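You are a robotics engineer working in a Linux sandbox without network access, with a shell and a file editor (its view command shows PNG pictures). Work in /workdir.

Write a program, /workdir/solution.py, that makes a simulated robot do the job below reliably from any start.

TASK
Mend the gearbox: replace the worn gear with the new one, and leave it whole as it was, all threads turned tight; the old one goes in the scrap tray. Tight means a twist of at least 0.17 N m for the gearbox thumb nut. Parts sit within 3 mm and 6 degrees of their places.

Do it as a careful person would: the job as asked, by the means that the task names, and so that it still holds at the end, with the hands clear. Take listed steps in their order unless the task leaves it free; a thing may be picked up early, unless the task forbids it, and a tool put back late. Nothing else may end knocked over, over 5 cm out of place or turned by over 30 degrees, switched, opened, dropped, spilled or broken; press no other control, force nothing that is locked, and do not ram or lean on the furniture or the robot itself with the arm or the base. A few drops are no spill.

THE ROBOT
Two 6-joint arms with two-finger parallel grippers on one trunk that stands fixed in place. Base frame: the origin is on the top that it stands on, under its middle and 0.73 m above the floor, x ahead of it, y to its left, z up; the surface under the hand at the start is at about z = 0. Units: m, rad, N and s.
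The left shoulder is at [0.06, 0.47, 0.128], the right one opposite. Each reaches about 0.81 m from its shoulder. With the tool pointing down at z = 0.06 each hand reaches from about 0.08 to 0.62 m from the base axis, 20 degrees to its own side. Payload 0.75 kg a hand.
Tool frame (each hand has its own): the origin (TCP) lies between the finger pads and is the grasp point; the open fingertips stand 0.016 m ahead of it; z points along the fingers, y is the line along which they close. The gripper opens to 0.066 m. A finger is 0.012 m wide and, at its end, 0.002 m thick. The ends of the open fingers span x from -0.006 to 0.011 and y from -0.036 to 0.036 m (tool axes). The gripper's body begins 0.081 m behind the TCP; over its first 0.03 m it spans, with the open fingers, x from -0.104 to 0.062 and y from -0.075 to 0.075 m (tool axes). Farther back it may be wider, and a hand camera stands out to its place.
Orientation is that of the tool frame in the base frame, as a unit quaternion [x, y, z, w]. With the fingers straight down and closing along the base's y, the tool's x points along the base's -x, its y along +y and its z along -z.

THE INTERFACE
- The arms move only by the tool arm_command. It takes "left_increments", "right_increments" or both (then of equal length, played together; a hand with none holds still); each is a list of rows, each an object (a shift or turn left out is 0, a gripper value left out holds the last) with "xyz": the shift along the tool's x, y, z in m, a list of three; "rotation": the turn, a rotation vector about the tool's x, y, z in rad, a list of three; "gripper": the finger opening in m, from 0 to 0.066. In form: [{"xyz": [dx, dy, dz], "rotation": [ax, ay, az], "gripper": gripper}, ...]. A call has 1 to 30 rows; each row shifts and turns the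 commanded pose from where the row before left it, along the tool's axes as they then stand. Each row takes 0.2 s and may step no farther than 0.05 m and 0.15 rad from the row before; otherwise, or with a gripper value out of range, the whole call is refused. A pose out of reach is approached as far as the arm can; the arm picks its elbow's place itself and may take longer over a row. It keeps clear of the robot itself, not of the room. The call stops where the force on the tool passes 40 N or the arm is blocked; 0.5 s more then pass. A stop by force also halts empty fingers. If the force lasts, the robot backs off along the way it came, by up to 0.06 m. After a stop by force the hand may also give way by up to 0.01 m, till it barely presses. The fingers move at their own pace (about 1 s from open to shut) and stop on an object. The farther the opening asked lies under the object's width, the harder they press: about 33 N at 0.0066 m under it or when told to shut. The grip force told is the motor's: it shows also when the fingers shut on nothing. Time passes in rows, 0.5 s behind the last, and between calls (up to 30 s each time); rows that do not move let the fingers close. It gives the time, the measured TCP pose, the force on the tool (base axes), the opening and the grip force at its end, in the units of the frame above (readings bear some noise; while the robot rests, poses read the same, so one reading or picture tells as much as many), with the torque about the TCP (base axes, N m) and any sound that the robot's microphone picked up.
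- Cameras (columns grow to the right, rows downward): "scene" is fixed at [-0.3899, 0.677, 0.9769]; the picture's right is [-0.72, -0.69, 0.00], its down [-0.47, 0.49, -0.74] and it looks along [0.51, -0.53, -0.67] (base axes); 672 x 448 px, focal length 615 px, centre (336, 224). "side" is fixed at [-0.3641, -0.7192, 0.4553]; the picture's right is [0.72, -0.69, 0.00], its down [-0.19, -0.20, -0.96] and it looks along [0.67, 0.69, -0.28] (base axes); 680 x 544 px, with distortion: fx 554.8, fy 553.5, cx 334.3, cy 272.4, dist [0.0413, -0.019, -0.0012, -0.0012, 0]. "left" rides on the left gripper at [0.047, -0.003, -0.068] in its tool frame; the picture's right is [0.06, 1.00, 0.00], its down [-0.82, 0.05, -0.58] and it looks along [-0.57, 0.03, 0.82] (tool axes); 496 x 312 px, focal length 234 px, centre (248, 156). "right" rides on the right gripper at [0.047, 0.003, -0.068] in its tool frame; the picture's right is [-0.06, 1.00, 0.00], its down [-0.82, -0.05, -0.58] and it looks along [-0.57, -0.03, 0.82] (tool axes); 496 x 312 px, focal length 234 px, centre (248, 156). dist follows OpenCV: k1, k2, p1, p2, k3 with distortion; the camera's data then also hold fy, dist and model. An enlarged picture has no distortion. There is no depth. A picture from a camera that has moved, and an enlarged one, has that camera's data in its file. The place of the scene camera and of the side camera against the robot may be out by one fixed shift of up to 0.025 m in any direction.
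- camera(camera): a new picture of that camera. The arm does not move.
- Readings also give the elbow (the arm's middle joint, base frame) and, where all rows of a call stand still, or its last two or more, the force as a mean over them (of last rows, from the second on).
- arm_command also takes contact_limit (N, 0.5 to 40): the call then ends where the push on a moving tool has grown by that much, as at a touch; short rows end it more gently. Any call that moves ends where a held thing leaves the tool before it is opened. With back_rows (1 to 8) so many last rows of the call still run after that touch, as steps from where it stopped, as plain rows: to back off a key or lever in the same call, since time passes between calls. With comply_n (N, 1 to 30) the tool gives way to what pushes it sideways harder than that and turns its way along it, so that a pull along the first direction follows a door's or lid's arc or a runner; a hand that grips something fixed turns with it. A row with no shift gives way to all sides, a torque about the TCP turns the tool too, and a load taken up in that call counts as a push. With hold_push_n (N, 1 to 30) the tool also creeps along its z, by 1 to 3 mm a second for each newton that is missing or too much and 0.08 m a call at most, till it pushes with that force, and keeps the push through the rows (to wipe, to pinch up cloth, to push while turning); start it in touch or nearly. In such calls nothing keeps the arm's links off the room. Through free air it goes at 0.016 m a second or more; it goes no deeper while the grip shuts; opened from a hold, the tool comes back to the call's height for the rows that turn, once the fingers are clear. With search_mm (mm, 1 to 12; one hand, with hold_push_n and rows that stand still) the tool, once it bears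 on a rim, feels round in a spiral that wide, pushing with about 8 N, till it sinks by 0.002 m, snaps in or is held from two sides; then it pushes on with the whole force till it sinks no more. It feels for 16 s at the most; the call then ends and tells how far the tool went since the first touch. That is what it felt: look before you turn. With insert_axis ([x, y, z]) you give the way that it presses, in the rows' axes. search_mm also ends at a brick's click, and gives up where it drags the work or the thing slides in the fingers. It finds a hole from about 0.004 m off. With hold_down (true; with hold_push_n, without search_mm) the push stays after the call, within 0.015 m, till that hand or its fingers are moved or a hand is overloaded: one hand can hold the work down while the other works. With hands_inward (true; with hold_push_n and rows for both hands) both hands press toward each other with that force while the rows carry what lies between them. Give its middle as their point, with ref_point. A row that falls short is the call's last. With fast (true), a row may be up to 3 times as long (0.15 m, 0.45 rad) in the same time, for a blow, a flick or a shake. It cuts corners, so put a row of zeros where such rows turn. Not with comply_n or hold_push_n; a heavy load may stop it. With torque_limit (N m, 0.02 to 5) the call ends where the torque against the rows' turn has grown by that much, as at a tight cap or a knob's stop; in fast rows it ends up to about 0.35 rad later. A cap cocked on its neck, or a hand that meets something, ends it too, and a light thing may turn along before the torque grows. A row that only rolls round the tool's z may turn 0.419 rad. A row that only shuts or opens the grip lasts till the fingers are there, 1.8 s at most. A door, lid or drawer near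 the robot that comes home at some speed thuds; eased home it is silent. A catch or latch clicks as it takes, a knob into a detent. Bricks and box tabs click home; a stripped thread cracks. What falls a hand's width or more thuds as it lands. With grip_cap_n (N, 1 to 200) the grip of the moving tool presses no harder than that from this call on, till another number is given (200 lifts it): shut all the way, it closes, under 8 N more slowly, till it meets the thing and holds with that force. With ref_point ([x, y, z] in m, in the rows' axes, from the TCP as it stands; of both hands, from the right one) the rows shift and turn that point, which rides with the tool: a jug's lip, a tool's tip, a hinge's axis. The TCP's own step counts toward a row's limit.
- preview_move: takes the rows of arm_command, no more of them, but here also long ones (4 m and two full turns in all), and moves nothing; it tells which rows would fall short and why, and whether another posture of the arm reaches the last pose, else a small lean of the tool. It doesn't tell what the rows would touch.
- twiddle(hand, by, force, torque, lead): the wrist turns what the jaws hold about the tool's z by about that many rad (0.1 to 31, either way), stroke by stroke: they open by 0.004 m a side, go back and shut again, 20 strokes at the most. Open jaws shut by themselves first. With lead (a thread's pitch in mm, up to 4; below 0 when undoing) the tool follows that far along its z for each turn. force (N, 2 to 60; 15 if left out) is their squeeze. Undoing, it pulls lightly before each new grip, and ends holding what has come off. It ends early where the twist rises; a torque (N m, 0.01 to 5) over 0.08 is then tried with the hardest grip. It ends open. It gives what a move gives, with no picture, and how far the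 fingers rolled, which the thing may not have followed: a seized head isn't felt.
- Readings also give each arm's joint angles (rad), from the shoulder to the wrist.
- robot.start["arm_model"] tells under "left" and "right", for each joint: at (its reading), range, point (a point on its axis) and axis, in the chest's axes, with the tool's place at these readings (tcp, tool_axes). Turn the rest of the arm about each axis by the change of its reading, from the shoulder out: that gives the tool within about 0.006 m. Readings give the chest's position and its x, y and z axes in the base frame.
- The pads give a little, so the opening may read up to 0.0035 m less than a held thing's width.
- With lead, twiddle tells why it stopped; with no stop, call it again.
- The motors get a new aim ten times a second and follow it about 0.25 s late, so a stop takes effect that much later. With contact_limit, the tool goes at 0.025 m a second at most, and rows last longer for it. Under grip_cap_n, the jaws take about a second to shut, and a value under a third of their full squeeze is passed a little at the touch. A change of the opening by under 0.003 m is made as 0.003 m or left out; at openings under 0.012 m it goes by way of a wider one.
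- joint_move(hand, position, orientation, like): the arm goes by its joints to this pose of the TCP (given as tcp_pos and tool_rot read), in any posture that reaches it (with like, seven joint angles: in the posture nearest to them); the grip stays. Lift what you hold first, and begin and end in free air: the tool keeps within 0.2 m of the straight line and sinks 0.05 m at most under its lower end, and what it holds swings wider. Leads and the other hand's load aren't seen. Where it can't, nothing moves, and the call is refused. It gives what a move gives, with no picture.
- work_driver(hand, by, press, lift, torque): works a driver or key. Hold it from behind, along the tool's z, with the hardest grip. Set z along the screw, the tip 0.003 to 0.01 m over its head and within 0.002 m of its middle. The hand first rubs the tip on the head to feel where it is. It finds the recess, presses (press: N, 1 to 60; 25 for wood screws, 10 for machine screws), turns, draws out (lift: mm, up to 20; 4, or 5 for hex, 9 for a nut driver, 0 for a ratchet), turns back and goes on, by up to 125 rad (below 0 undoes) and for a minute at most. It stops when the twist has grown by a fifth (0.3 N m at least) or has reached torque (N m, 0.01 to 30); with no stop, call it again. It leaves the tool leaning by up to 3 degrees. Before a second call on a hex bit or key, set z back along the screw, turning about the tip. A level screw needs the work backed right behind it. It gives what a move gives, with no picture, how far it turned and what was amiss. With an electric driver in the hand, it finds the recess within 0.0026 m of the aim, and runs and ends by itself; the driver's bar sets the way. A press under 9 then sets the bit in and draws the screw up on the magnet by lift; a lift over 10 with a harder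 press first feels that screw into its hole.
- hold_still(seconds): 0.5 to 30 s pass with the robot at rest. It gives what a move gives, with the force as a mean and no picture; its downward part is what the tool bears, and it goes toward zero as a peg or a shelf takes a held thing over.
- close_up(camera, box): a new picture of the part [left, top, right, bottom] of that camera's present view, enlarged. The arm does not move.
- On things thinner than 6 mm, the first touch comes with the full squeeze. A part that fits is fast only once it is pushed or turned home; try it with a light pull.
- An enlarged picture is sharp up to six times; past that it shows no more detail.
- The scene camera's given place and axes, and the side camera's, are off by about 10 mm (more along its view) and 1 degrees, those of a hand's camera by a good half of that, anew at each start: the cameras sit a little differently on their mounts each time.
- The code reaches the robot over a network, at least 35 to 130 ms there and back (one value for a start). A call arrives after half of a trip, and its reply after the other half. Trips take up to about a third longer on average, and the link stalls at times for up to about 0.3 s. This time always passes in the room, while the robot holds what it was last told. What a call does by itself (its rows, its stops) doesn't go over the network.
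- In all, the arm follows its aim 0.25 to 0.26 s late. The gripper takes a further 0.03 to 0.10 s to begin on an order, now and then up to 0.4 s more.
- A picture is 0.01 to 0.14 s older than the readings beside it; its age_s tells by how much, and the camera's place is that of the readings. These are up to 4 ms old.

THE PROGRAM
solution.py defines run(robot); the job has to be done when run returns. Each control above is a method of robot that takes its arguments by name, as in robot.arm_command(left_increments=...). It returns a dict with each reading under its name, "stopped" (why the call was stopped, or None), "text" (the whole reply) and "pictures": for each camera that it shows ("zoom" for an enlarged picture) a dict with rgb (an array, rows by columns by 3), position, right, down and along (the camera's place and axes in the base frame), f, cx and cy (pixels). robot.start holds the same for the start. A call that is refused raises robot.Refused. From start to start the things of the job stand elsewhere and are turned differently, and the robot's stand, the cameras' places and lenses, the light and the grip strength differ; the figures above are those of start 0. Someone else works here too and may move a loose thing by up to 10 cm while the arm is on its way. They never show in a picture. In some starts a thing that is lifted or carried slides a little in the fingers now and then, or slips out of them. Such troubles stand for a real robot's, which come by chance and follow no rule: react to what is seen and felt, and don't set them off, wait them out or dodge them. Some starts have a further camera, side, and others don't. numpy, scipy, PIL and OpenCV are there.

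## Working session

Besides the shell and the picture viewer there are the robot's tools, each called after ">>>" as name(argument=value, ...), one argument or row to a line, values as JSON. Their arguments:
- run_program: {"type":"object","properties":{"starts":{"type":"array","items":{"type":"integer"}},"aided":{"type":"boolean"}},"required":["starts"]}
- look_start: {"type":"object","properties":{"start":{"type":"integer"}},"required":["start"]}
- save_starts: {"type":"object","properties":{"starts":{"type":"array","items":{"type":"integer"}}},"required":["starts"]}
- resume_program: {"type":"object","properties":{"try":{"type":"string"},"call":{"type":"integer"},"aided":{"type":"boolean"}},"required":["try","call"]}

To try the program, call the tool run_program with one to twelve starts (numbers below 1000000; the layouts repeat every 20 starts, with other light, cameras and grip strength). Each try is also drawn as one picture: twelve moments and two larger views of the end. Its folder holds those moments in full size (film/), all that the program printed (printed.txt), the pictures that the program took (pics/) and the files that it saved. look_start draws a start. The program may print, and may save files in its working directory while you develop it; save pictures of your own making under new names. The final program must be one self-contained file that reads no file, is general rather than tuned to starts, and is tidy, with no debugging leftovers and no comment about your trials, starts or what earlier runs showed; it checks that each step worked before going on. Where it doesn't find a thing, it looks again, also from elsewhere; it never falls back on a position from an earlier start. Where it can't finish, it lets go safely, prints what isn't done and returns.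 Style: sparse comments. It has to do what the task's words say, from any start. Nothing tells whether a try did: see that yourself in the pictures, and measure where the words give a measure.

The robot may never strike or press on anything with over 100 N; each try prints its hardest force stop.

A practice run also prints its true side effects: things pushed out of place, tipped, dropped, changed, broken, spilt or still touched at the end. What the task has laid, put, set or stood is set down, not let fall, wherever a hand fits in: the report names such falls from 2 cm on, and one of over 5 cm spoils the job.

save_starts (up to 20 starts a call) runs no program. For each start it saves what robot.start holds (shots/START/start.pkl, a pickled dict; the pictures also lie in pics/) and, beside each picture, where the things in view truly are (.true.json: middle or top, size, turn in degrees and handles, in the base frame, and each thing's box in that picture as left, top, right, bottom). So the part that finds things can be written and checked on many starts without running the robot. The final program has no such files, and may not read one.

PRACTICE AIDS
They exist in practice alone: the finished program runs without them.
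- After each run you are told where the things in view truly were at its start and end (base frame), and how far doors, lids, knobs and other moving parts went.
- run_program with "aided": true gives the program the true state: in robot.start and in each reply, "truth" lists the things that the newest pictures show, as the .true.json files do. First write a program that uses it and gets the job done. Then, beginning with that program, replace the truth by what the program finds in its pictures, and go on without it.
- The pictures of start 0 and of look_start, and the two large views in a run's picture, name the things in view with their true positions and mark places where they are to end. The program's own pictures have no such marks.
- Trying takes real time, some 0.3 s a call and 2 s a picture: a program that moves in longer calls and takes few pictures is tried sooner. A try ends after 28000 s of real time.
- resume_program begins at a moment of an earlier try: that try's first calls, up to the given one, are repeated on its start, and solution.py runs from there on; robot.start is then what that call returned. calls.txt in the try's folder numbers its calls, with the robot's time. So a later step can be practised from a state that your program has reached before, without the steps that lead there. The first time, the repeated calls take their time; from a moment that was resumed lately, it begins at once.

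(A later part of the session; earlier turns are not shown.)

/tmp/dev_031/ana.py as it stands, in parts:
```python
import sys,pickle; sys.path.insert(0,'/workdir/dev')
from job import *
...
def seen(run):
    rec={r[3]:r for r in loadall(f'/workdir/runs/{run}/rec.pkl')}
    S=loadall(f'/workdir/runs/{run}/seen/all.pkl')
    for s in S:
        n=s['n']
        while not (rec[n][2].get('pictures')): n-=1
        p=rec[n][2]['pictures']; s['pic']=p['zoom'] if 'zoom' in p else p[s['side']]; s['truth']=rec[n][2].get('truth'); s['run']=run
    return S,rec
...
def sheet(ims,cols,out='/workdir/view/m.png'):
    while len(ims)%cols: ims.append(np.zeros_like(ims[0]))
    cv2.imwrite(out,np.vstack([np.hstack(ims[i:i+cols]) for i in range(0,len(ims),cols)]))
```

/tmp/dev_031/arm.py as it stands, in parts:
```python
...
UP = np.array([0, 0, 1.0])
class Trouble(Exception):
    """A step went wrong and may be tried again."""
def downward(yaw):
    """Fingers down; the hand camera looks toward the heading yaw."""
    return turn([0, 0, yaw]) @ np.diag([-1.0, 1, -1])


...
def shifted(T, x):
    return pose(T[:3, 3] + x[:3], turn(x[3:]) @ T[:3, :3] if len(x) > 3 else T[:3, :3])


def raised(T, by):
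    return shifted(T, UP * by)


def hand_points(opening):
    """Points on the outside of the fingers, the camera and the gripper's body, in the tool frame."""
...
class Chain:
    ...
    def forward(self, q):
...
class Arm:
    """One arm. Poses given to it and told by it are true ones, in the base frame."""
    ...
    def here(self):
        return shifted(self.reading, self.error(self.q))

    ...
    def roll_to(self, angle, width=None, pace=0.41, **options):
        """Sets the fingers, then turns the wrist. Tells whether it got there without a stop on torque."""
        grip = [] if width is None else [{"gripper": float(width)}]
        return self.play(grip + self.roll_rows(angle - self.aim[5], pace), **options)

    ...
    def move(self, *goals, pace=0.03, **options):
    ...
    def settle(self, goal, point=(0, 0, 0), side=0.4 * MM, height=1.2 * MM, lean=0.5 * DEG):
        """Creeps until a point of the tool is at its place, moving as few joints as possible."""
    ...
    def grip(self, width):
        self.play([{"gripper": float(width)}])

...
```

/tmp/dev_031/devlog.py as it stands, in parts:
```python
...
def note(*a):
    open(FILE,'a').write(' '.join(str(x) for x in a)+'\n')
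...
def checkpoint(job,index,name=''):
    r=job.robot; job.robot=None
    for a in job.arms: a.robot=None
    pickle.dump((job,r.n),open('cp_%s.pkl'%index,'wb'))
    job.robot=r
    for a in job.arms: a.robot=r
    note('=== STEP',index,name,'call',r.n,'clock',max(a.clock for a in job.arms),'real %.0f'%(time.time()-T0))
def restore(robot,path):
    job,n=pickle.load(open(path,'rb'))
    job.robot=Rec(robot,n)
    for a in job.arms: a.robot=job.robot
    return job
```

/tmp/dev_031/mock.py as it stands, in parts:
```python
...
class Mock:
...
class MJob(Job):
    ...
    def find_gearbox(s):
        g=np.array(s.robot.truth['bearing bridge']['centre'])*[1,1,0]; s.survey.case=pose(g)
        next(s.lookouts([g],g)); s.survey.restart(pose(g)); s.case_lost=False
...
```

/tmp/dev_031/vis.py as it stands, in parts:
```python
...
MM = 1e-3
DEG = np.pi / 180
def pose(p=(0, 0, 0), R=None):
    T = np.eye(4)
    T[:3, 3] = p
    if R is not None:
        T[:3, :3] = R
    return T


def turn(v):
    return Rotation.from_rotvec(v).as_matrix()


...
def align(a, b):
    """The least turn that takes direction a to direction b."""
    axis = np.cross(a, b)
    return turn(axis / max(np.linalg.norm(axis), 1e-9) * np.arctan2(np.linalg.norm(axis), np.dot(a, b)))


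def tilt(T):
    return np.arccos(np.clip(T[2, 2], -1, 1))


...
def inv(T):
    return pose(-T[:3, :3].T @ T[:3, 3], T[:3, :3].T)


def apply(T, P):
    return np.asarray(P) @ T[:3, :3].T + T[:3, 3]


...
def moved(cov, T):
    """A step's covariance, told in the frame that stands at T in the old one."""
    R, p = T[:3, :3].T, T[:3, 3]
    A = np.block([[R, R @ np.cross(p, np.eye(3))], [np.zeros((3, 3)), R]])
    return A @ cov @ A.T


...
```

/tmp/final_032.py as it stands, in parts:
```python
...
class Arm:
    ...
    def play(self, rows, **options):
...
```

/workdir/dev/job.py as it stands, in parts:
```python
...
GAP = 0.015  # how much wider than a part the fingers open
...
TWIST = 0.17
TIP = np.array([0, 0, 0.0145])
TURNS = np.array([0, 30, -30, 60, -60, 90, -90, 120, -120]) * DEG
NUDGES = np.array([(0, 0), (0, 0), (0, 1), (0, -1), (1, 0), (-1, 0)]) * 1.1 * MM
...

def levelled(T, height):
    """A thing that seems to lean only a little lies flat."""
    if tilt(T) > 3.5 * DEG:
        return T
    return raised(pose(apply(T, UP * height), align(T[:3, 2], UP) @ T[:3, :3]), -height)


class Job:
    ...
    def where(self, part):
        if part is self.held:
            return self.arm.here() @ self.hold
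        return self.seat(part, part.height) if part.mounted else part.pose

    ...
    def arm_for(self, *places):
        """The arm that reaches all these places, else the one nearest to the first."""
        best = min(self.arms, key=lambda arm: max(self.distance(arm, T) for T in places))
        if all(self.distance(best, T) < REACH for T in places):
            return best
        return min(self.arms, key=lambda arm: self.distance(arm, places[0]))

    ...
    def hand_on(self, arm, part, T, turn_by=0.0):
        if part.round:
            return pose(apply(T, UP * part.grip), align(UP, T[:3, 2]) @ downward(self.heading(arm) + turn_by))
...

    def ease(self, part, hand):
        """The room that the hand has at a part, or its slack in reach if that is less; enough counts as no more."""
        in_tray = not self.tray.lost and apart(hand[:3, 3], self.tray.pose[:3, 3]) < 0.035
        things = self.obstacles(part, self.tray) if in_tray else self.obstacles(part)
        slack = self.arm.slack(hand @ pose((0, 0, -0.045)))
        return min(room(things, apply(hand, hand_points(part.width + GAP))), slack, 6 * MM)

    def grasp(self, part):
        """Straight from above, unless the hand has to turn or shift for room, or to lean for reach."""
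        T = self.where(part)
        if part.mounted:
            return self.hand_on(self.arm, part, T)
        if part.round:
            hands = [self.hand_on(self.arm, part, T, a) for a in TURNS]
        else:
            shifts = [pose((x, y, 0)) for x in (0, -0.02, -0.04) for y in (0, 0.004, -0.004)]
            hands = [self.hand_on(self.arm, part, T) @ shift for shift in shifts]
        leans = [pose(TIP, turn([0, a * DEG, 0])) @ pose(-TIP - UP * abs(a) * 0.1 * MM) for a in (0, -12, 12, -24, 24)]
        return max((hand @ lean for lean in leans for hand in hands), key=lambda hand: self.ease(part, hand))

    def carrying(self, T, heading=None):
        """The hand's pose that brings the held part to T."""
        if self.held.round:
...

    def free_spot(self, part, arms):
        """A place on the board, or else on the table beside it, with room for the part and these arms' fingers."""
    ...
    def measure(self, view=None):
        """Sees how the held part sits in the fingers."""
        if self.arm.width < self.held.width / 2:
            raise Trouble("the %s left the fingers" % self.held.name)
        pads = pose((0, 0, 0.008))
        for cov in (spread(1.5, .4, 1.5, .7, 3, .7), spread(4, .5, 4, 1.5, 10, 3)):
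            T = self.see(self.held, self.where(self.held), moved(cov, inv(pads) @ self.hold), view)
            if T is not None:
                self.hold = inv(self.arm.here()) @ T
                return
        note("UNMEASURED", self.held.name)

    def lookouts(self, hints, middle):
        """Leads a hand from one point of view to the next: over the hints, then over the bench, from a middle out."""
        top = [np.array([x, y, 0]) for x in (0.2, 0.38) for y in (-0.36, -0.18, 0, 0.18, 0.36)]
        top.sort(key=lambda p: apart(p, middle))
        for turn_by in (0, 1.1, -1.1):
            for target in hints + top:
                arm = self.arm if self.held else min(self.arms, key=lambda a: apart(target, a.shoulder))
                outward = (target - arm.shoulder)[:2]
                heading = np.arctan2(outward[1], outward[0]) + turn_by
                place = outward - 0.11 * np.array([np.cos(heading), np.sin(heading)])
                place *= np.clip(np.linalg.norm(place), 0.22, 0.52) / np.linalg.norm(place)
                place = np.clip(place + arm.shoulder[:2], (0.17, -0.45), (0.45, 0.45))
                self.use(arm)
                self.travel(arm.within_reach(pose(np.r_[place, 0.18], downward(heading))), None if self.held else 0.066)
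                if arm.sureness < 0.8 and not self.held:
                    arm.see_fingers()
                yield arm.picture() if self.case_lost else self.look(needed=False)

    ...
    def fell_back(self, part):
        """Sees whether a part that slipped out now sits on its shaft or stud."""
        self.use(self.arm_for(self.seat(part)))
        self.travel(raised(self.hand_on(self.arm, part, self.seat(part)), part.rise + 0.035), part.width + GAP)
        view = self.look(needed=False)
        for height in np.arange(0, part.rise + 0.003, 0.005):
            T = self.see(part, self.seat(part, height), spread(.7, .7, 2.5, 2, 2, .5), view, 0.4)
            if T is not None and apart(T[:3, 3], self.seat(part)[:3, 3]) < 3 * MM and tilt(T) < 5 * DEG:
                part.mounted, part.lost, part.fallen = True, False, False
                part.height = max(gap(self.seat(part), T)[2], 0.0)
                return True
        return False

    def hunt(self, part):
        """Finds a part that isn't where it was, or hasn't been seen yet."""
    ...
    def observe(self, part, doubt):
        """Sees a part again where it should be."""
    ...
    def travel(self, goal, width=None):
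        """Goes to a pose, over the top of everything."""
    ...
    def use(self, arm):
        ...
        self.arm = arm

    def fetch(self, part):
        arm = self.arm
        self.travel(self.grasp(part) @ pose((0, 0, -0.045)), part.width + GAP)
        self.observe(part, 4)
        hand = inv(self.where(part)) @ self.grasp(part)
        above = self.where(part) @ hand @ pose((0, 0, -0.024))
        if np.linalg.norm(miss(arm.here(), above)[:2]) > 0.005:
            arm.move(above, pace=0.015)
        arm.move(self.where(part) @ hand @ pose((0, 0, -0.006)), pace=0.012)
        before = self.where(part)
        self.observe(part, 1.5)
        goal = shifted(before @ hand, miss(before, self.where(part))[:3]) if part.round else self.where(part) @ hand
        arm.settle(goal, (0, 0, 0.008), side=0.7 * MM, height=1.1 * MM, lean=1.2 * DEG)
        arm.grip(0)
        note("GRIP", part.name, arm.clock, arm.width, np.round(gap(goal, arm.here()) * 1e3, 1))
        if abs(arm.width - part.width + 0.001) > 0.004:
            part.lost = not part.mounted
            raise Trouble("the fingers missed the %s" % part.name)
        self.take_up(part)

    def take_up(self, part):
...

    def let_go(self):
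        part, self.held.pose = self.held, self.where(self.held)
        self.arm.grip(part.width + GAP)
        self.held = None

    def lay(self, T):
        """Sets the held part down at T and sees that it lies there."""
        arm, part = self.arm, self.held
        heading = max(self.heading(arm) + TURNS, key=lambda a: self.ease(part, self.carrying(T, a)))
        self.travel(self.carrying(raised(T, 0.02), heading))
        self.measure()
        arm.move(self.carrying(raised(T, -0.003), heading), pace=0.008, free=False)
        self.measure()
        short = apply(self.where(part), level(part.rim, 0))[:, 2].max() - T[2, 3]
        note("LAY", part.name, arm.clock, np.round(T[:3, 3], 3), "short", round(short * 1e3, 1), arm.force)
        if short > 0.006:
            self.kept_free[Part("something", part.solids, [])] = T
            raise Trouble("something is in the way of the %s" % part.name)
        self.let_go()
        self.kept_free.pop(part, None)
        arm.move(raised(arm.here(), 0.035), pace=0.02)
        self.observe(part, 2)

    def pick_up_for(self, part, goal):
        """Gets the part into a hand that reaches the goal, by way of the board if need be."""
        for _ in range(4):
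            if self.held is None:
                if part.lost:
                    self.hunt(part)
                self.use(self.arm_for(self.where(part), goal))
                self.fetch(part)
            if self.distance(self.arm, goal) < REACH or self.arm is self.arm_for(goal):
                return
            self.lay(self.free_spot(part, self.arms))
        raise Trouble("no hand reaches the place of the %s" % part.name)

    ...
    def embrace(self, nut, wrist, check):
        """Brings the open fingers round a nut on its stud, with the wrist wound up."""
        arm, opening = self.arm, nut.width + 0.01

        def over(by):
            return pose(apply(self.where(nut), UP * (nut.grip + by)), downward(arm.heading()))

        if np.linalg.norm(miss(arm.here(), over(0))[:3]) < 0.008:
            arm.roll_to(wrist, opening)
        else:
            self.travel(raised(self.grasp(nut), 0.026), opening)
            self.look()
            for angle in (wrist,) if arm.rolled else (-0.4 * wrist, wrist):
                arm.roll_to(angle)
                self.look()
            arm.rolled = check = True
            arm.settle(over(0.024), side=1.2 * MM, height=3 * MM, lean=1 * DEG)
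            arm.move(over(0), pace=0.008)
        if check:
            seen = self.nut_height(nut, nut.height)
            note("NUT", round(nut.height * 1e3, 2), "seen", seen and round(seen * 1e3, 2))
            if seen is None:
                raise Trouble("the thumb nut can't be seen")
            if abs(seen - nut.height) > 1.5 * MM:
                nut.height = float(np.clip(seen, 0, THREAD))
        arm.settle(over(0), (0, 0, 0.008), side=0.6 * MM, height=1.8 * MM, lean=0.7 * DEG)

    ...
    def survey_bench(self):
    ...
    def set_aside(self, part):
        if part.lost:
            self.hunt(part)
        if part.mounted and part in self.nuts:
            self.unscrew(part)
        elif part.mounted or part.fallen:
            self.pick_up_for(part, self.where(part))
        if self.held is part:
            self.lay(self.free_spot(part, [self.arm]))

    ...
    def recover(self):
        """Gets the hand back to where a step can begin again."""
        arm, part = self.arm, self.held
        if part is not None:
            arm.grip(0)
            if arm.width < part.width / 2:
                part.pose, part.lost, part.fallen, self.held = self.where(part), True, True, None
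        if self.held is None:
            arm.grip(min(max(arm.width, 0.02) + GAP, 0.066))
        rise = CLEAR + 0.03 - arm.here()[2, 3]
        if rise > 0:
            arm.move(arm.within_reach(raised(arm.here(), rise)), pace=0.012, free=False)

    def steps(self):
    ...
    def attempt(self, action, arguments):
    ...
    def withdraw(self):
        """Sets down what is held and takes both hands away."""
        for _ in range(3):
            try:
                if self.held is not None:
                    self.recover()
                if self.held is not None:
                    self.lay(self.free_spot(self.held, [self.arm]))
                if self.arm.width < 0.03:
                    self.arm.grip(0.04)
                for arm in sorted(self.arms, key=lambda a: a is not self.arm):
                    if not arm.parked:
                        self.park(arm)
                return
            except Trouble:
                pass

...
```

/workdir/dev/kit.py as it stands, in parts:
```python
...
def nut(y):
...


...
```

View /tmp/v.png

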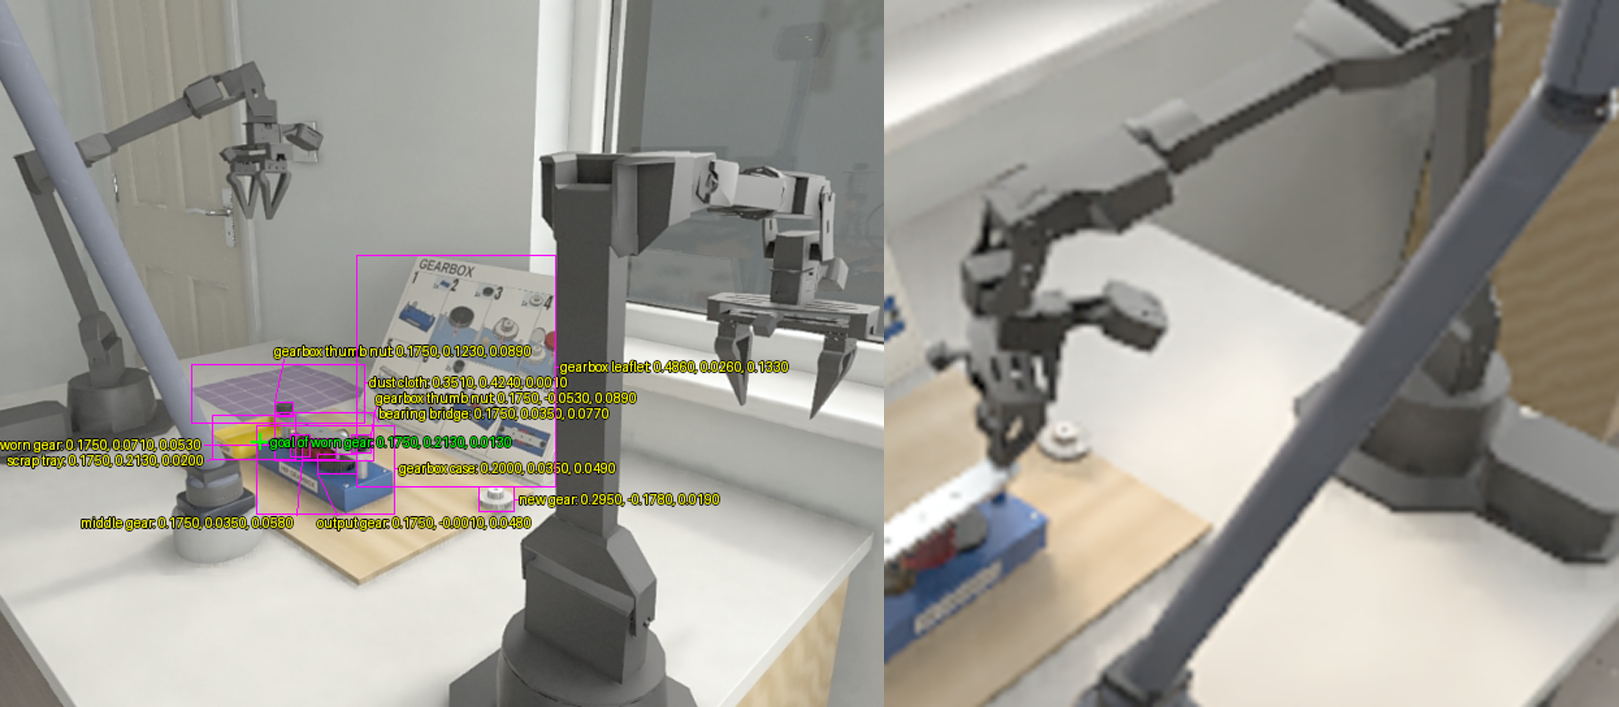

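```bash
cd /workdir; for s in 144 147 159; do echo "== $s"; grep -v -E "went|settle" runs/027_start$s/log.txt | grep -A40 "^DROP middle" | grep -E "candidates|see |TROUBLE" | grep -v "col 0.0" | cut -c1-170 | tail -12; done; python3 - <<'E'
import sys; sys.path.insert(0,'/workdir/dev')
from ana import *
ims=[]
for run in ('027_start144','027_start147','027_start159'):
    S,rec=seen(run); L=[s for s in S if s['kind']=='look'][-6:]
    for s in (L[0],L[2],L[4]):
        im=s['pic']['rgb'][:,:,::-1].copy(); cv2.putText(im,run+' %d'%s['n'],(4,16),0,.5,(0,255,255),1); ims.append(im)
sheet(ims,3,'/tmp/v.png')
E
```

```text
== 144
TROUBLE 299.2 dropped on purpose
candidates middle gear [([0.055, 0.055, 0.009], 0.96, 0), ([0.052, 0.075, 0.009], 0.65, 0), ([0.2, 0.125, 0.043], 0.49, 0)]
candidates middle gear [([0.214, -0.067, 0.056], 0.84, 30), ([0.208, -0.032, 0.076], 0.81, 30), ([0.173, 0.028, 0.056], 0.37, 14)]
candidates middle gear [([0.025, 0.066, 0.023], 1.39, 51), ([0.211, -0.073, 0.057], 0.93, 31), ([0.206, -0.051, 0.07], 0.9, 32)]
 see  179_middle l 317.0 0.11 30 col 0.94 moved [  1.6   3.    4.2 -14.8  -6.7   8.1] at [27.9 67.8 19. ] tilt 37.6 [([0.032, 0.057, 0.025], 76)]
candidates middle gear [([0.23, -0.067, 0.054], 0.82, 31), ([0.213, -0.047, 0.066], 0.8, 30), ([0.176, 0.067, 0.026], 0.48, 7)]
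candidates middle gear [([0.022, 0.064, 0.017], 1.3, 51), ([0.206, -0.069, 0.066], 0.86, 34), ([0.164, 0.101, 0.029], 0.46, 16)]
 see  186_middle l 326.2 0.12 31 col 0.88 moved [ 0.  -2.1  3.5 -1.4 -0.1  0.4] at [20.4 63.8 13.5] tilt 50.3 [([0.032, 0.057, 0.025], 76)]
candidates middle gear [([0.201, 0.003, 0.075], 0.86, 25), ([0.163, 0.085, 0.1], 0.69, 71), ([0.166, 0.121, 0.057], 0.59, 38)]
candidates middle gear [([0.221, 0.0, 0.057], 1.0, 28), ([0.214, 0.005, 0.054], 0.98, 29), ([0.233, -0.215, 0.014], 0.71, 10)]
== 147
TROUBLE 333.1 dropped on purpose
candidates middle gear [([0.057, -0.039, 0.009], 1.15, 0), ([0.314, -0.289, 0.009], 0.57, 0), ([0.052, -0.059, 0.009], 0.53, 0)]
candidates middle gear [([0.198, -0.061, 0.072], 0.84, 45), ([0.173, -0.157, 0.056], 0.44, 13), ([0.17, -0.069, 0.041], 0.44, 19)]
candidates middle gear [([0.153, -0.067, 0.052], 0.77, 41), ([0.199, -0.196, 0.034], 0.51, 34), ([0.236, -0.065, 0.082], 0.5, 35)]
candidates middle gear [([0.267, -0.003, 0.018], 0.6, 41), ([0.169, -0.07, 0.043], 0.41, 21), ([0.173, -0.156, 0.055], 0.41, 12)]
candidates middle gear [([0.094, -0.05, 0.027], 1.1, 76), ([0.075, -0.057, 0.007], 0.91, 31), ([0.08, -0.078, 0.016], 0.76, 63)]
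 see  214_middle r 357.2 0.15 38 col 0.61 moved [-2.8 -0.8  2.8  0.4  1.6  2.8] at [ 95.3 -47.1  24.3] tilt 75.5 [([0.057, -0.055, 0.024], 60)]
 see  215_middle r 357.2 0.31 75 col 0.36 moved [ -3.1  -1.   -6.4  27.1 -10.5   2.4] at [ 76.4 -54.6  13.4] tilt 60.3 [([0.057, -0.055, 0.024], 60)]
candidates middle gear [([0.196, -0.066, 0.047], 0.75, 33), ([0.153, -0.058, 0.04], 0.74, 35), ([0.324, -0.303, 0.014], 0.59, 12)]
candidates middle gear [([0.156, 0.041, 0.011], 1.04, 37), ([0.151, -0.012, 0.075], 0.77, 32), ([0.271, 0.028, -0.01], 0.7, 37)]
== 159
candidates middle gear [([0.324, 0.009, 0.084], 0.96, 43), ([0.345, 0.1, -0.005], 0.85, 44), ([0.327, 0.049, 0.032], 0.85, 45)]
 see  167_middle r 301.8 0.19 38 col 0.20 moved [ 5.4 -4.9 -6.1  0.7 -0.4 -1. ] at [325.    1.8  90.5] tilt 43.1 [([0.301, 0.064, 0.067], 124)]
 see  168_middle r 301.8 0.13 27 col 0.28 moved [ 13.1  -4.  -12.8   0.9   1.6   0.2] at [340.8  86.8   7.7] tilt 45.9 [([0.301, 0.064, 0.067], 124)]
 see  169_middle r 301.8 0.41 80 col 0.25 moved [ 2.7 -4.1 -8.1  7.9 -1.4 -7.9] at [329.2  44.6  40.6] tilt 47.4 [([0.301, 0.064, 0.067], 124)]
candidates middle gear [([0.289, 0.072, 0.064], 1.78, 55), ([0.317, 0.109, 0.032], 1.67, 52), ([0.282, 0.063, 0.071], 1.64, 55)]
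 see  172_middle r 307.9 0.49 118 col 1.00 moved [-6.  -2.2  4.9 -2.7  2.1 -0.7] at [292.8  77.6  58.7] tilt 56.4 [([0.301, 0.064, 0.067], 124)]
TROUBLE 298.0 the arm can't go that way
TROUBLE 316.0 the arm can't go that way
TROUBLE 316.9 the arm can't go that way
TROUBLE 317.8 the arm can't go that way
TROUBLE 318.8 the arm can't go that way
TROUBLE 319.8 the arm can't go that way
```

View /tmp/v.png

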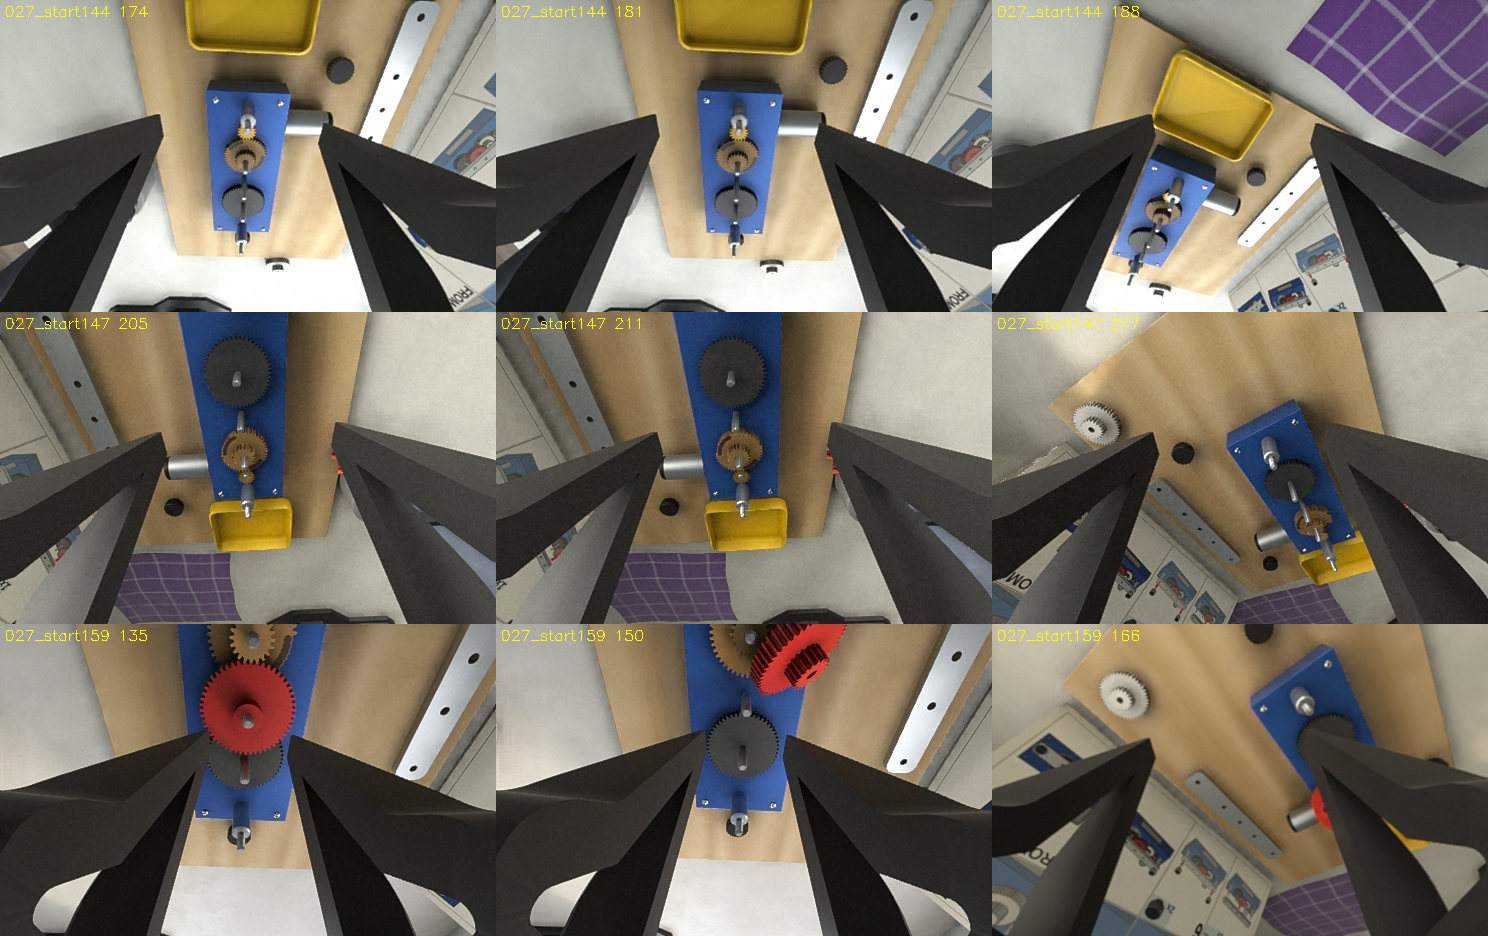

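```bash
cd /workdir; rm -rf /tmp/dev_032; cp -r dev /tmp/dev_032; cat > dev/ed.py <<'E'
def sub(p,*pairs):
    s=open(p).read()
    for a,b in pairs:
        assert s.count(a)==1,(p,s.count(a),a)
        s=s.replace(a,b)
    open(p,'w').write(s)
E
python3 - <<'E'
import sys; sys.path.insert(0,'dev')
from ed import sub
sub('dev/job.py',
('''TIP = np.array([0, 0, 0.0145])
''','''TIP, PADS = np.array([0, 0, 0.0145]), np.array([0, 0, 0.008])
MEETING = np.array([0.22, 0, 0.27])
'''),
('''def levelled(T, height):''','''def opening(width):
    return min(width + GAP, 0.066)


def levelled(T, height):'''),
('''    def ease(self, part, hand):
''','''    def ease(self, part, hand, width):
'''),
('''apply(hand, hand_points(part.width + GAP))), slack, 6 * MM)''','''apply(hand, hand_points(opening(width)))), slack, 6 * MM)'''),
('''        """Straight from above, unless the hand has to turn or shift for room, or to lean for reach."""
        T = self.where(part)
        if part.mounted:
            return self.hand_on(self.arm, part, T)
        if part.round:
            hands = [self.hand_on(self.arm, part, T, a) for a in TURNS]
        else:
            shifts = [pose((x, y, 0)) for x in (0, -0.02, -0.04) for y in (0, 0.004, -0.004)]
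            hands = [self.hand_on(self.arm, part, T) @ shift for shift in shifts]
        leans = [pose(TIP, turn([0, a * DEG, 0])) @ pose(-TIP - UP * abs(a) * 0.1 * MM) for a in (0, -12, 12, -24, 24)]
        return max((hand @ lean for lean in leans for hand in hands), key=lambda hand: self.ease(part, hand))
''','''        """The hand's pose and the width that it closes on. The hand turns, shifts or leans for room and reach."""
        T = self.where(part)
        if part.mounted:
            return self.hand_on(self.arm, part, T), part.width
        if part.round:
            hands = [(self.hand_on(self.arm, part, T, a), part.width) for a in TURNS]
        else:
            shifts = [pose((x, y, 0)) for x in (0, -0.02, -0.04) for y in (0, 0.004, -0.004)]
            hands = [(self.hand_on(self.arm, part, T) @ shift, part.width) for shift in shifts]
        if part is self.middle and tilt(T) > 10 * DEG:
            by_rim = pose(apply(T, UP * part.top / 2), downward(np.arctan2(-T[1, 2], -T[0, 2]))) @ pose(-PADS)
            hands.append((by_rim, 2 * part.radius))
        leans = [pose(TIP, turn([0, a * DEG, 0])) @ pose(-TIP - UP * abs(a) * 0.1 * MM) for a in (0, -12, 12, -24, 24)]
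        grasps = [(hand @ lean, width) for lean in leans for hand, width in hands if tilt(hand @ lean) > 140 * DEG]
        if not grasps:
            raise Trouble("the %s lies too steeply" % part.name)
        return max(grasps, key=lambda grasp: self.ease(part, *grasp))
'''),
('''        pads = pose((0, 0, 0.008))
''',''''''),
('''moved(cov, inv(pads) @ self.hold)''','''moved(cov, pose(-PADS) @ self.hold)'''),
('''                place = np.clip(place + arm.shoulder[:2], (0.17, -0.45), (0.45, 0.45))
''','''                place = np.clip(place + arm.shoulder[:2], (0.17, -0.45), (0.45, 0.45))
                if place[0] - target[0] > 0.05:
                    heading = np.arctan2(*(target[:2] - place)[::-1])
'''),
('''    def fetch(self, part):
        arm = self.arm
        self.travel(self.grasp(part) @ pose((0, 0, -0.045)), part.width + GAP)
        self.observe(part, 4)
        hand = inv(self.where(part)) @ self.grasp(part)
        above = self.where(part) @ hand @ pose((0, 0, -0.024))
''','''    def fetch(self, part):
        hand, width = self.grasp(part)
        self.travel(hand @ pose((0, 0, -0.045)), opening(width))
        self.observe(part, 4)
        hand, span = self.grasp(part)
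        if span != width:
            self.arm.grip(opening(span))
        self.close_on(part, hand, span)
        self.take_up(part)

    def close_on(self, part, hand, width):
        arm, hand = self.arm, inv(self.where(part)) @ hand
        above = self.where(part) @ hand @ pose((0, 0, -0.024))
'''),
('''        arm.settle(goal, (0, 0, 0.008), side=0.7''','''        arm.settle(goal, PADS, side=0.7'''),
('''        if abs(arm.width - part.width + 0.001) > 0.004:
            part.lost = not part.mounted
            raise Trouble("the fingers missed the %s" % part.name)
        self.take_up(part)
''','''        if abs(arm.width - width + 0.001) > 0.004:
            part.lost = not part.mounted
            raise Trouble("the fingers missed the %s" % part.name)
'''),
('''        self.arm.grip(part.width + GAP)
        self.held = None
''','''        self.arm.grip(opening(max(part.width, self.arm.width)))
        self.held = None
'''),
('''key=lambda a: self.ease(part, self.carrying(T, a)))''','''key=lambda a: self.ease(part, self.carrying(T, a), part.width))'''),
('''    def pick_up_for(self, part, goal):
        """Gets the part into a hand that reaches the goal, by way of the board if need be."""
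        for _ in range(4):
            if self.held is None:
                if part.lost:
                    self.hunt(part)
                self.use(self.arm_for(self.where(part), goal))
                self.fetch(part)
            if self''','''    def hand_over(self, part):
        """Passes the held gear to the other hand, which takes it by its far side."""
        giver = self.arm
        taker = self.arms[giver is self.arms[0]]
        side = np.sign(giver.shoulder[1])
        ready = {giver: pose(MEETING + [0, 0.15 * side, 0], downward(-side * np.pi / 2))}
        ready[taker] = shifted(ready[giver], np.array([0, -0.3 * side, 0]))
        far = self.hold @ pose(UP * part.top, np.diag([1.0, -1, -1]))
        pitch = np.pi / 2 - max(np.arctan2(-far[0, 2], far[2, 2]), 0) / 2
        self.travel(ready[giver])
        giver.move(pose(MEETING, turn([-side * pitch, 0, 0]) @ ready[giver][:3, :3]))
        self.arm, self.held, part.pose, part.fallen = taker, None, giver.here() @ far, True
        keeper, other = giver, taker

        def hand():
            return pose(apply(part.pose, UP * part.grip), align(UP, part.pose[:3, 2]) @ ready[taker][:3, :3])

        try:
            self.travel(ready[taker], opening(part.width))
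            for back, doubt in ((0.075, 8), (0.04, 3)):
                taker.move(hand() @ pose((0, 0, -back)))
                self.observe(part, doubt)
            self.close_on(part, hand(), part.width)
            keeper, other, self.hold = taker, giver, inv(taker.here()) @ part.pose
        finally:
            self.held, part.lost, part.fallen = part, False, False
            other.grip(opening(other.width))
            other.move(other.here() @ pose((0, 0, -0.07)), pace=0.015, free=False)
            other.move(ready[other])
            self.use(keeper)
            keeper.move(ready[keeper])

    def pick_up(self, part, *goals):
        """Gets the part into a hand. A gear caught by its rim or its pinion, both wider than its hub, is turned over."""
        if self.held is None:
            if part.lost:
                self.hunt(part)
            self.use(self.arm_for(self.where(part), *goals))
            self.fetch(part)
        for _ in range(3):
            if part is not self.middle or self.arm.width < part.width:
                return
            self.hand_over(part)
        raise Trouble("the %s does not come the right way up" % part.name)

    def pick_up_for(self, part, goal):
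        """Gets the part into a hand that reaches the goal, by way of the board if need be."""
        for _ in range(4):
            self.pick_up(part, goal)
            if self'''),
('''self.travel(raised(self.grasp(nut), 0.026), opening)''','''self.travel(raised(self.hand_on(arm, nut, self.where(nut)), 0.026), width)'''),
('''        arm, opening = self.arm, nut.width + 0.01''','''        arm, width = self.arm, nut.width + 0.01'''),
('''            arm.roll_to(wrist, opening)''','''            arm.roll_to(wrist, width)'''),
('''arm.settle(over(0), (0, 0, 0.008), side''','''arm.settle(over(0), PADS, side'''),
('''        elif part.mounted or part.fallen:
            self.pick_up_for(part, self.where(part))
''','''        elif part.mounted or part.fallen or self.held is part:
            self.pick_up(part)
'''),
('''            arm.grip(min(max(arm.width, 0.02) + GAP, 0.066))''','''            arm.grip(opening(max(arm.width, 0.02)))'''),
('''                if self.held is not None:
                    self.lay(self.free_spot(self.held, [self.arm]))
''','''                if self.held is not None:
                    if self.arm.width > 0.04:
                        self.hold = pose(PADS + UP * self.held.radius, downward(0))
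                    self.lay(self.free_spot(self.held, [self.arm]))
'''),
('''hand_points(part.width + GAP))
            spare''','''hand_points(opening(part.width)))
            spare'''),
('''part.rise + 0.035), part.width + GAP)''','''part.rise + 0.035), opening(part.width))'''),
)
E
grep -n "GAP" dev/job.py; sed -n 60,90p dev/mock.py
```

```text
7:GAP = 0.015  # how much wider than a part the fingers open
22:    return min(width + GAP, 0.066)
AM.PLAY[:]=1e-5
AM.Friction.learn=lambda *a:None
Arm.picture=lambda s:None
Arm.see_fingers=lambda s:setattr(s,"sureness",1)
if __name__=='__main__':
    os.chdir('/tmp')
    for n in map(int,sys.argv[1:]) if sys.argv[1:] else range(20):
        open('log.txt','w'); r=Mock(n); r.laid=[]; J=r.job=MJob(r); J.work()
        print(n,'t',round(r.t),'calls',r.calls,'pics',r.pics,'far %.3f'%r.far,'room',r.minroom,'short',r.worst[:2],' '.join(r.laid))
```

```bash
cd /workdir; cat > /tmp/kin.py <<'E'
import sys; sys.path.insert(0,'/workdir/dev')
from mock import *
os.chdir('/tmp')
for g in (0,1):
  for al in (0,-24,45,90,110):
    r=Mock(3); r.laid=[]; J=r.job=MJob(r); J.find_gearbox(); J.survey_bench()
    for p in J.nuts+[J.bridge]: p.mounted=False; p.lost=True
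    J.use(J.arms[g]); J.fetch(J.middle)
    J.hold=pose(PADS,turn([0,-al*DEG,0]))@pose(UP*.0145,downward(0))
    Q={'left':[],'right':[]}; f0=Arm.follow; mind=[1]
    def follow(s,path,**k):
        Q[s.side]+=list(path); o=J.arms[s is J.arms[0]]; body=lambda T,w:apply(T,np.array([p for p in hand_points(w) if p[2]<-.045]+[(-.104,y,z) for y in(-.03,.03) for z in (-.1,-.125)]))
        for q in path:
            mind[0]=min(mind[0],np.linalg.norm(body(s.chain.forward(q)[0],s.width)[:,None]-body(o.here(),o.width),axis=2).min())
        f0(s,path,**k)
    Arm.follow=follow; t=r.t
    try: J.hand_over(J.middle)
    except Trouble as e: print('TROUBLE',e)
    Arm.follow=f0
    print(g,al,'t',round(r.t-t),'axis',np.round(J.hold[:3,2],2),'gap',round(mind[0],3),r.worst[:1],*['%s %s..%s'%(k,np.round(np.min(v,0),1),np.round(np.max(v,0),1)) for k,v in Q.items()])
E
python3 /tmp/kin.py
```

```text
0 0 t 38 axis [ 0. -0. -1.] gap 0.119 [] left [ 0.2 -0.3  1.1 -0.   0.5 -2.5]..[ 1.2  0.6  2.3  2.3  1.7 -0.3] right [ 0.3 -0.4  1.4  0.   0.6 -2.7]..[ 1.1  0.   2.4  2.3  1.7 -0.7]
0 -24 t 40 axis [-0.  0. -1.] gap 0.108 [] left [ 0.2 -0.3  1.1 -0.   0.5 -2.5]..[ 1.2  0.6  2.3  2.3  1.7 -0.3] right [ 0.3 -0.4  1.4  0.   0.6 -2.7]..[ 1.1  0.2  2.5  2.6  1.7 -0.3]
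0 45 t 35 axis [ 0.  0. -1.] gap 0.082 [] left [ 0.2 -0.3  1.1 -0.   0.5 -1.4]..[ 1.2  0.6  2.   1.3  1.7 -0.3] right [ 0.3 -0.4  1.4  0.   0.5 -2.7]..[ 1.1  0.   2.1  1.3  1.7 -1.7]
0 90 t 33 axis [ 0.01 -0.01 -1.  ] gap 0.009 [] left [ 0.2 -0.2  1.1 -0.   0.8 -0.6]..[ 1.2  0.6  1.8  0.4  1.7 -0.3] right [ 0.3 -0.2  1.4  0.   0.9 -2.7]..[ 1.1  0.   1.8  0.5  1.7 -2.5]
0 110 t 32 axis [-0.   -0.01 -1.  ] gap 0.007 [] left [ 0.2 -0.2  1.1 -0.   1.1 -0.6]..[ 1.2  0.6  1.8  0.3  1.7 -0.3] right [ 0.3 -0.2  1.4  0.   1.1 -2.7]..[ 1.1  0.1  1.8  0.3  1.7 -2.6]
1 0 t 38 axis [ 0.  0. -1.] gap 0.119 [] left [ 0.3 -0.4  1.4  0.   0.6  0.7]..[1.1 0.  2.4 2.3 1.7 2.7] right [ 0.2 -0.3  1.2 -0.   0.5  0.3]..[1.2 0.5 2.3 2.3 1.7 2.5]
1 -24 t 40 axis [-0. -0. -1.] gap 0.108 [] left [ 0.3 -0.4  1.4  0.   0.6  0.3]..[1.1 0.2 2.5 2.6 1.7 2.7] right [ 0.2 -0.3  1.2 -0.   0.5  0.3]..[1.2 0.5 2.3 2.3 1.7 2.5]
1 45 t 35 axis [ 0. -0. -1.] gap 0.082 [] left [ 0.3 -0.4  1.4  0.   0.5  1.7]..[1.1 0.  2.1 1.3 1.7 2.7] right [ 0.2 -0.3  1.2 -0.   0.5  0.3]..[1.2 0.5 2.  1.3 1.7 1.4]
1 90 t 33 axis [ 0.01  0.01 -1.  ] gap 0.009 [] left [ 0.3 -0.2  1.4  0.   0.9  2.5]..[1.1 0.  1.8 0.5 1.7 2.7] right [ 0.2 -0.2  1.3 -0.   0.8  0.3]..[1.2 0.5 1.8 0.4 1.7 0.6]
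1 110 t 31 axis [ 0.    0.01 -1.  ] gap 0.007 [] left [ 0.3 -0.2  1.4  0.   1.1  2.6]..[1.1 0.1 1.8 0.3 1.7 2.7] right [ 0.2 -0.2  1.3 -0.   1.1  0.3]..[1.2 0.5 1.8 0.3 1.7 0.6]
```

```bash
cd /workdir; python3 - <<'E'
import sys; sys.path.insert(0,'dev')
from ed import sub
sub('dev/job.py',
('''            by_rim = pose(apply(T, UP * part.top / 2), downward(np.arctan2(-T[1, 2], -T[0, 2]))) @ pose(-PADS)
            hands.append((by_rim, 2 * part.radius))
''','''            across = downward(np.arctan2(-T[1, 2], -T[0, 2])) @ turn([0, min(65 * DEG - tilt(T), 0), 0])
            hands.append((pose(apply(T, UP * part.top / 2), across) @ pose(-PADS), 2 * part.radius))
'''))
E
cat > dev/drops.py <<'E'
"""Dev only: lets the middle gear (or bridge) fall on purpose while it is carried, to try the recovery."""
import sys,itertools,traceback; sys.path.insert(0,'/workdir/dev')
from job import *
from devlog import Rec,restore
import devlog
def truth(job,name):
    job.robot.camera(camera='scene')
    return [(o['centre'],o.get('tilt'),o.get('yaw')) for o in job.robot.truth if o['name'].endswith(name)]
def rig(job,seed):
    job.rng=np.random.default_rng(seed); job.armed=None
    follow=Arm.follow
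    def dropping(arm,path,width=None,free=True):
        part=job.held
        if job.armed is not None and part is job.armed and len(path)>=6 and free and arm.width<.035:
            high=[i for i,q in enumerate(path) if arm.chain.forward(q)[0][2,3]>.115]
            if high:
                job.armed=None; k=high[int(job.rng.uniform()**1.3*len(high))]
                way=np.sign(path[k]-path[max(k-1,0)])
                rows=arm.rows([q+arm.friction.rest+np.sign(q-p)*arm.friction.play for p,q in zip([arm.q]+path,path[:k+2])]+[path[min(k+1,len(path)-1)]+arm.friction.rest])
                rows[max(len(rows)-3,0)]['gripper']=part.width+.012; arm.play(rows)
                at=(inv(job.survey.case)@job.where(part))[:3,3]
                arm.move(raised(arm.here(),.015)); arm.play([{}]*5); arm.grip(0)
                note('DROP',part.name,arm.clock,np.round(at*1e3),'G',np.round(job.survey.case[:2,3],3),truth(job,part.name))
                raise Trouble('dropped on purpose')
        follow(arm,path,width,free)
    Arm.follow=dropping
    look=Job.lookouts
    Job.lookouts=lambda s,h,m:itertools.islice(look(s,h,m),14)
def trials(job,part,count,until=1500):
    for i in range(count):
        for name,action in(('off',job.set_aside),('on',job.fit)):
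            if max(a.clock for a in job.arms)>until: return
            job.armed=part; checkpoint(job,'t%d%s'%(i,name),'trial')
            try: job.attempt(action,(part,))
            except Exception as e:
                note('FAILED',repr(e),truth(job,part.name),traceback.format_exc() if not isinstance(e,LookupError) else ''); print('failed',i,name,e); return
            note('DONE',name,truth(job,part.name))
    print('all trials done')
def preamble(job,upto):
    for done,(name,action,args) in enumerate(list(job.steps())[:upto]):
        checkpoint(job,done,name); job.attempt(action,args)
E
cat > solution.py <<'E'
import sys; sys.path.insert(0,'/workdir/dev')
from drops import *
def run(robot):
    job=restore(robot,'/workdir/runs/031_start189/cp_4.pkl')
    m=job.middle
    job.pick_up(m)
    job.hand_over(m); note('ONE',job.arm.width,truth(job,m.name))
    job.pick_up(m); note('TWO',job.arm.width,truth(job,m.name))
    job.set_aside(m); note('LAID',truth(job,m.name))
    job.withdraw()
E
grep "STEP" runs/031_start189/log.txt
```

```text
=== STEP 0 find the tray and the new gear call 0 clock 0.0 real 0
=== STEP 1 take off the thumb nut call 26 clock 38.4 real 79
=== STEP 2 take off the thumb nut call 74 clock 139.0 real 285
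=== STEP 3 take off the bridge call 133 clock 249.7 real 496
=== STEP 4 take off the middle gear call 149 clock 272.0 real 543
=== STEP 5 lay the worn gear in the scrap tray call 165 clock 295.5 real 610
=== STEP 6 fit the new gear call 186 clock 325.9 real 696
=== STEP 7 fit the middle gear call 210 clock 359.1 real 785
=== STEP 8 fit the bridge call 257 clock 416.2 real 902
=== STEP 9 screw the thumb nut on tight call 276 clock 442.1 real 946
=== STEP 10 screw the thumb nut on tight call 355 clock 579.5 real 1269
```

>>> resume_program(
  try="031_start189",
  call=149,
  aided=true,
)

```text
start 189: the program crashed; ended at 319 s after 21 calls; force stops 0; side effects: gb idler is still touched; picture: runs/033_start189/film.png
truly, at the start (base frame, m): output gear middle [0.225, -0.101, 0.048], turned -90.0 degrees; new gear middle [0.375, -0.238, 0.019], turned -29.0 degrees; middle gear middle [0.225, -0.065, 0.058], turned -90.0 degrees; bearing bridge middle [0.225, -0.065, 0.077], turned -90.0 degrees; gearbox thumb nut middle [0.225, 0.023, 0.089], turned -90.0 degrees; gearbox thumb nut middle [0.225, -0.153, 0.089], turned -90.0 degrees; worn gear middle [0.225, -0.029, 0.053], turned -90.0 degrees; scrap top [0.225, 0.113, 0.013], turned -90.0 degrees; scrap tray middle [0.225, 0.113, 0.02], turned -90.0 degrees; gearbox case middle [0.25, -0.065, 0.049], turned -90.0 degrees; gearbox board middle [0.26, -0.065, 0.005], turned -90.0 degrees; gearbox leaflet middle [0.534, -0.078, 0.133], turned -91.0 degrees; dust cloth middle [0.401, 0.324, 0.001], its own corners [[0.268, 0.46, 0.002], [0.264, 0.2, 0.001], [0.527, 0.193, 0.001], [0.53, 0.453, 0.002]], 100% lying open
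truly, at the end (base frame, m): output gear middle [0.225, -0.101, 0.048], turned -90.0 degrees; new gear middle [0.375, -0.238, 0.019], turned -29.0 degrees; middle gear middle [0.218, -0.149, 0.248], turned -88.0 degrees; bearing bridge middle [0.368, -0.065, 0.013], turned -90.0 degrees; gearbox thumb nut middle [0.335, 0.075, 0.018], turned -119.0 degrees; gearbox thumb nut middle [0.307, -0.204, 0.018], turned -68.0 degrees; worn gear middle [0.225, -0.029, 0.053], turned -90.0 degrees; scrap top [0.225, 0.113, 0.013], turned -90.0 degrees; dust cloth middle [0.401, 0.324, 0.001], its own corners [[0.268, 0.46, 0.002], [0.264, 0.2, 0.001], [0.527, 0.193, 0.001], [0.53, 0.453, 0.002]], 100% lying open; gearbox case middle [0.25, -0.065, 0.049], turned -90.0 degrees; gearbox board middle [0.26, -0.065, 0.005], turned -90.0 degrees; scrap tray middle [0.225, 0.113, 0.02], turned -90.0 degrees; gearbox leaflet middle [0.534, -0.078, 0.133], turned -91.0 degrees
Traceback (most recent call last):
  File "solution.py", line 7, in run
    job.hand_over(m); note('ONE',job.arm.width,truth(job,m.name))
    ~~~~~~~~~~~~~^^^
  File "/workdir/dev/job.py", line 421, in hand_over
    self.observe(part, doubt)
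    ~~~~~~~~~~~~^^^^^^^^^^^^^
  File "/workdir/dev/job.py", line 311, in observe
    raise Trouble("the %s is not where it was" % part.name)
arm.Trouble: the middle gear is not where it was
```

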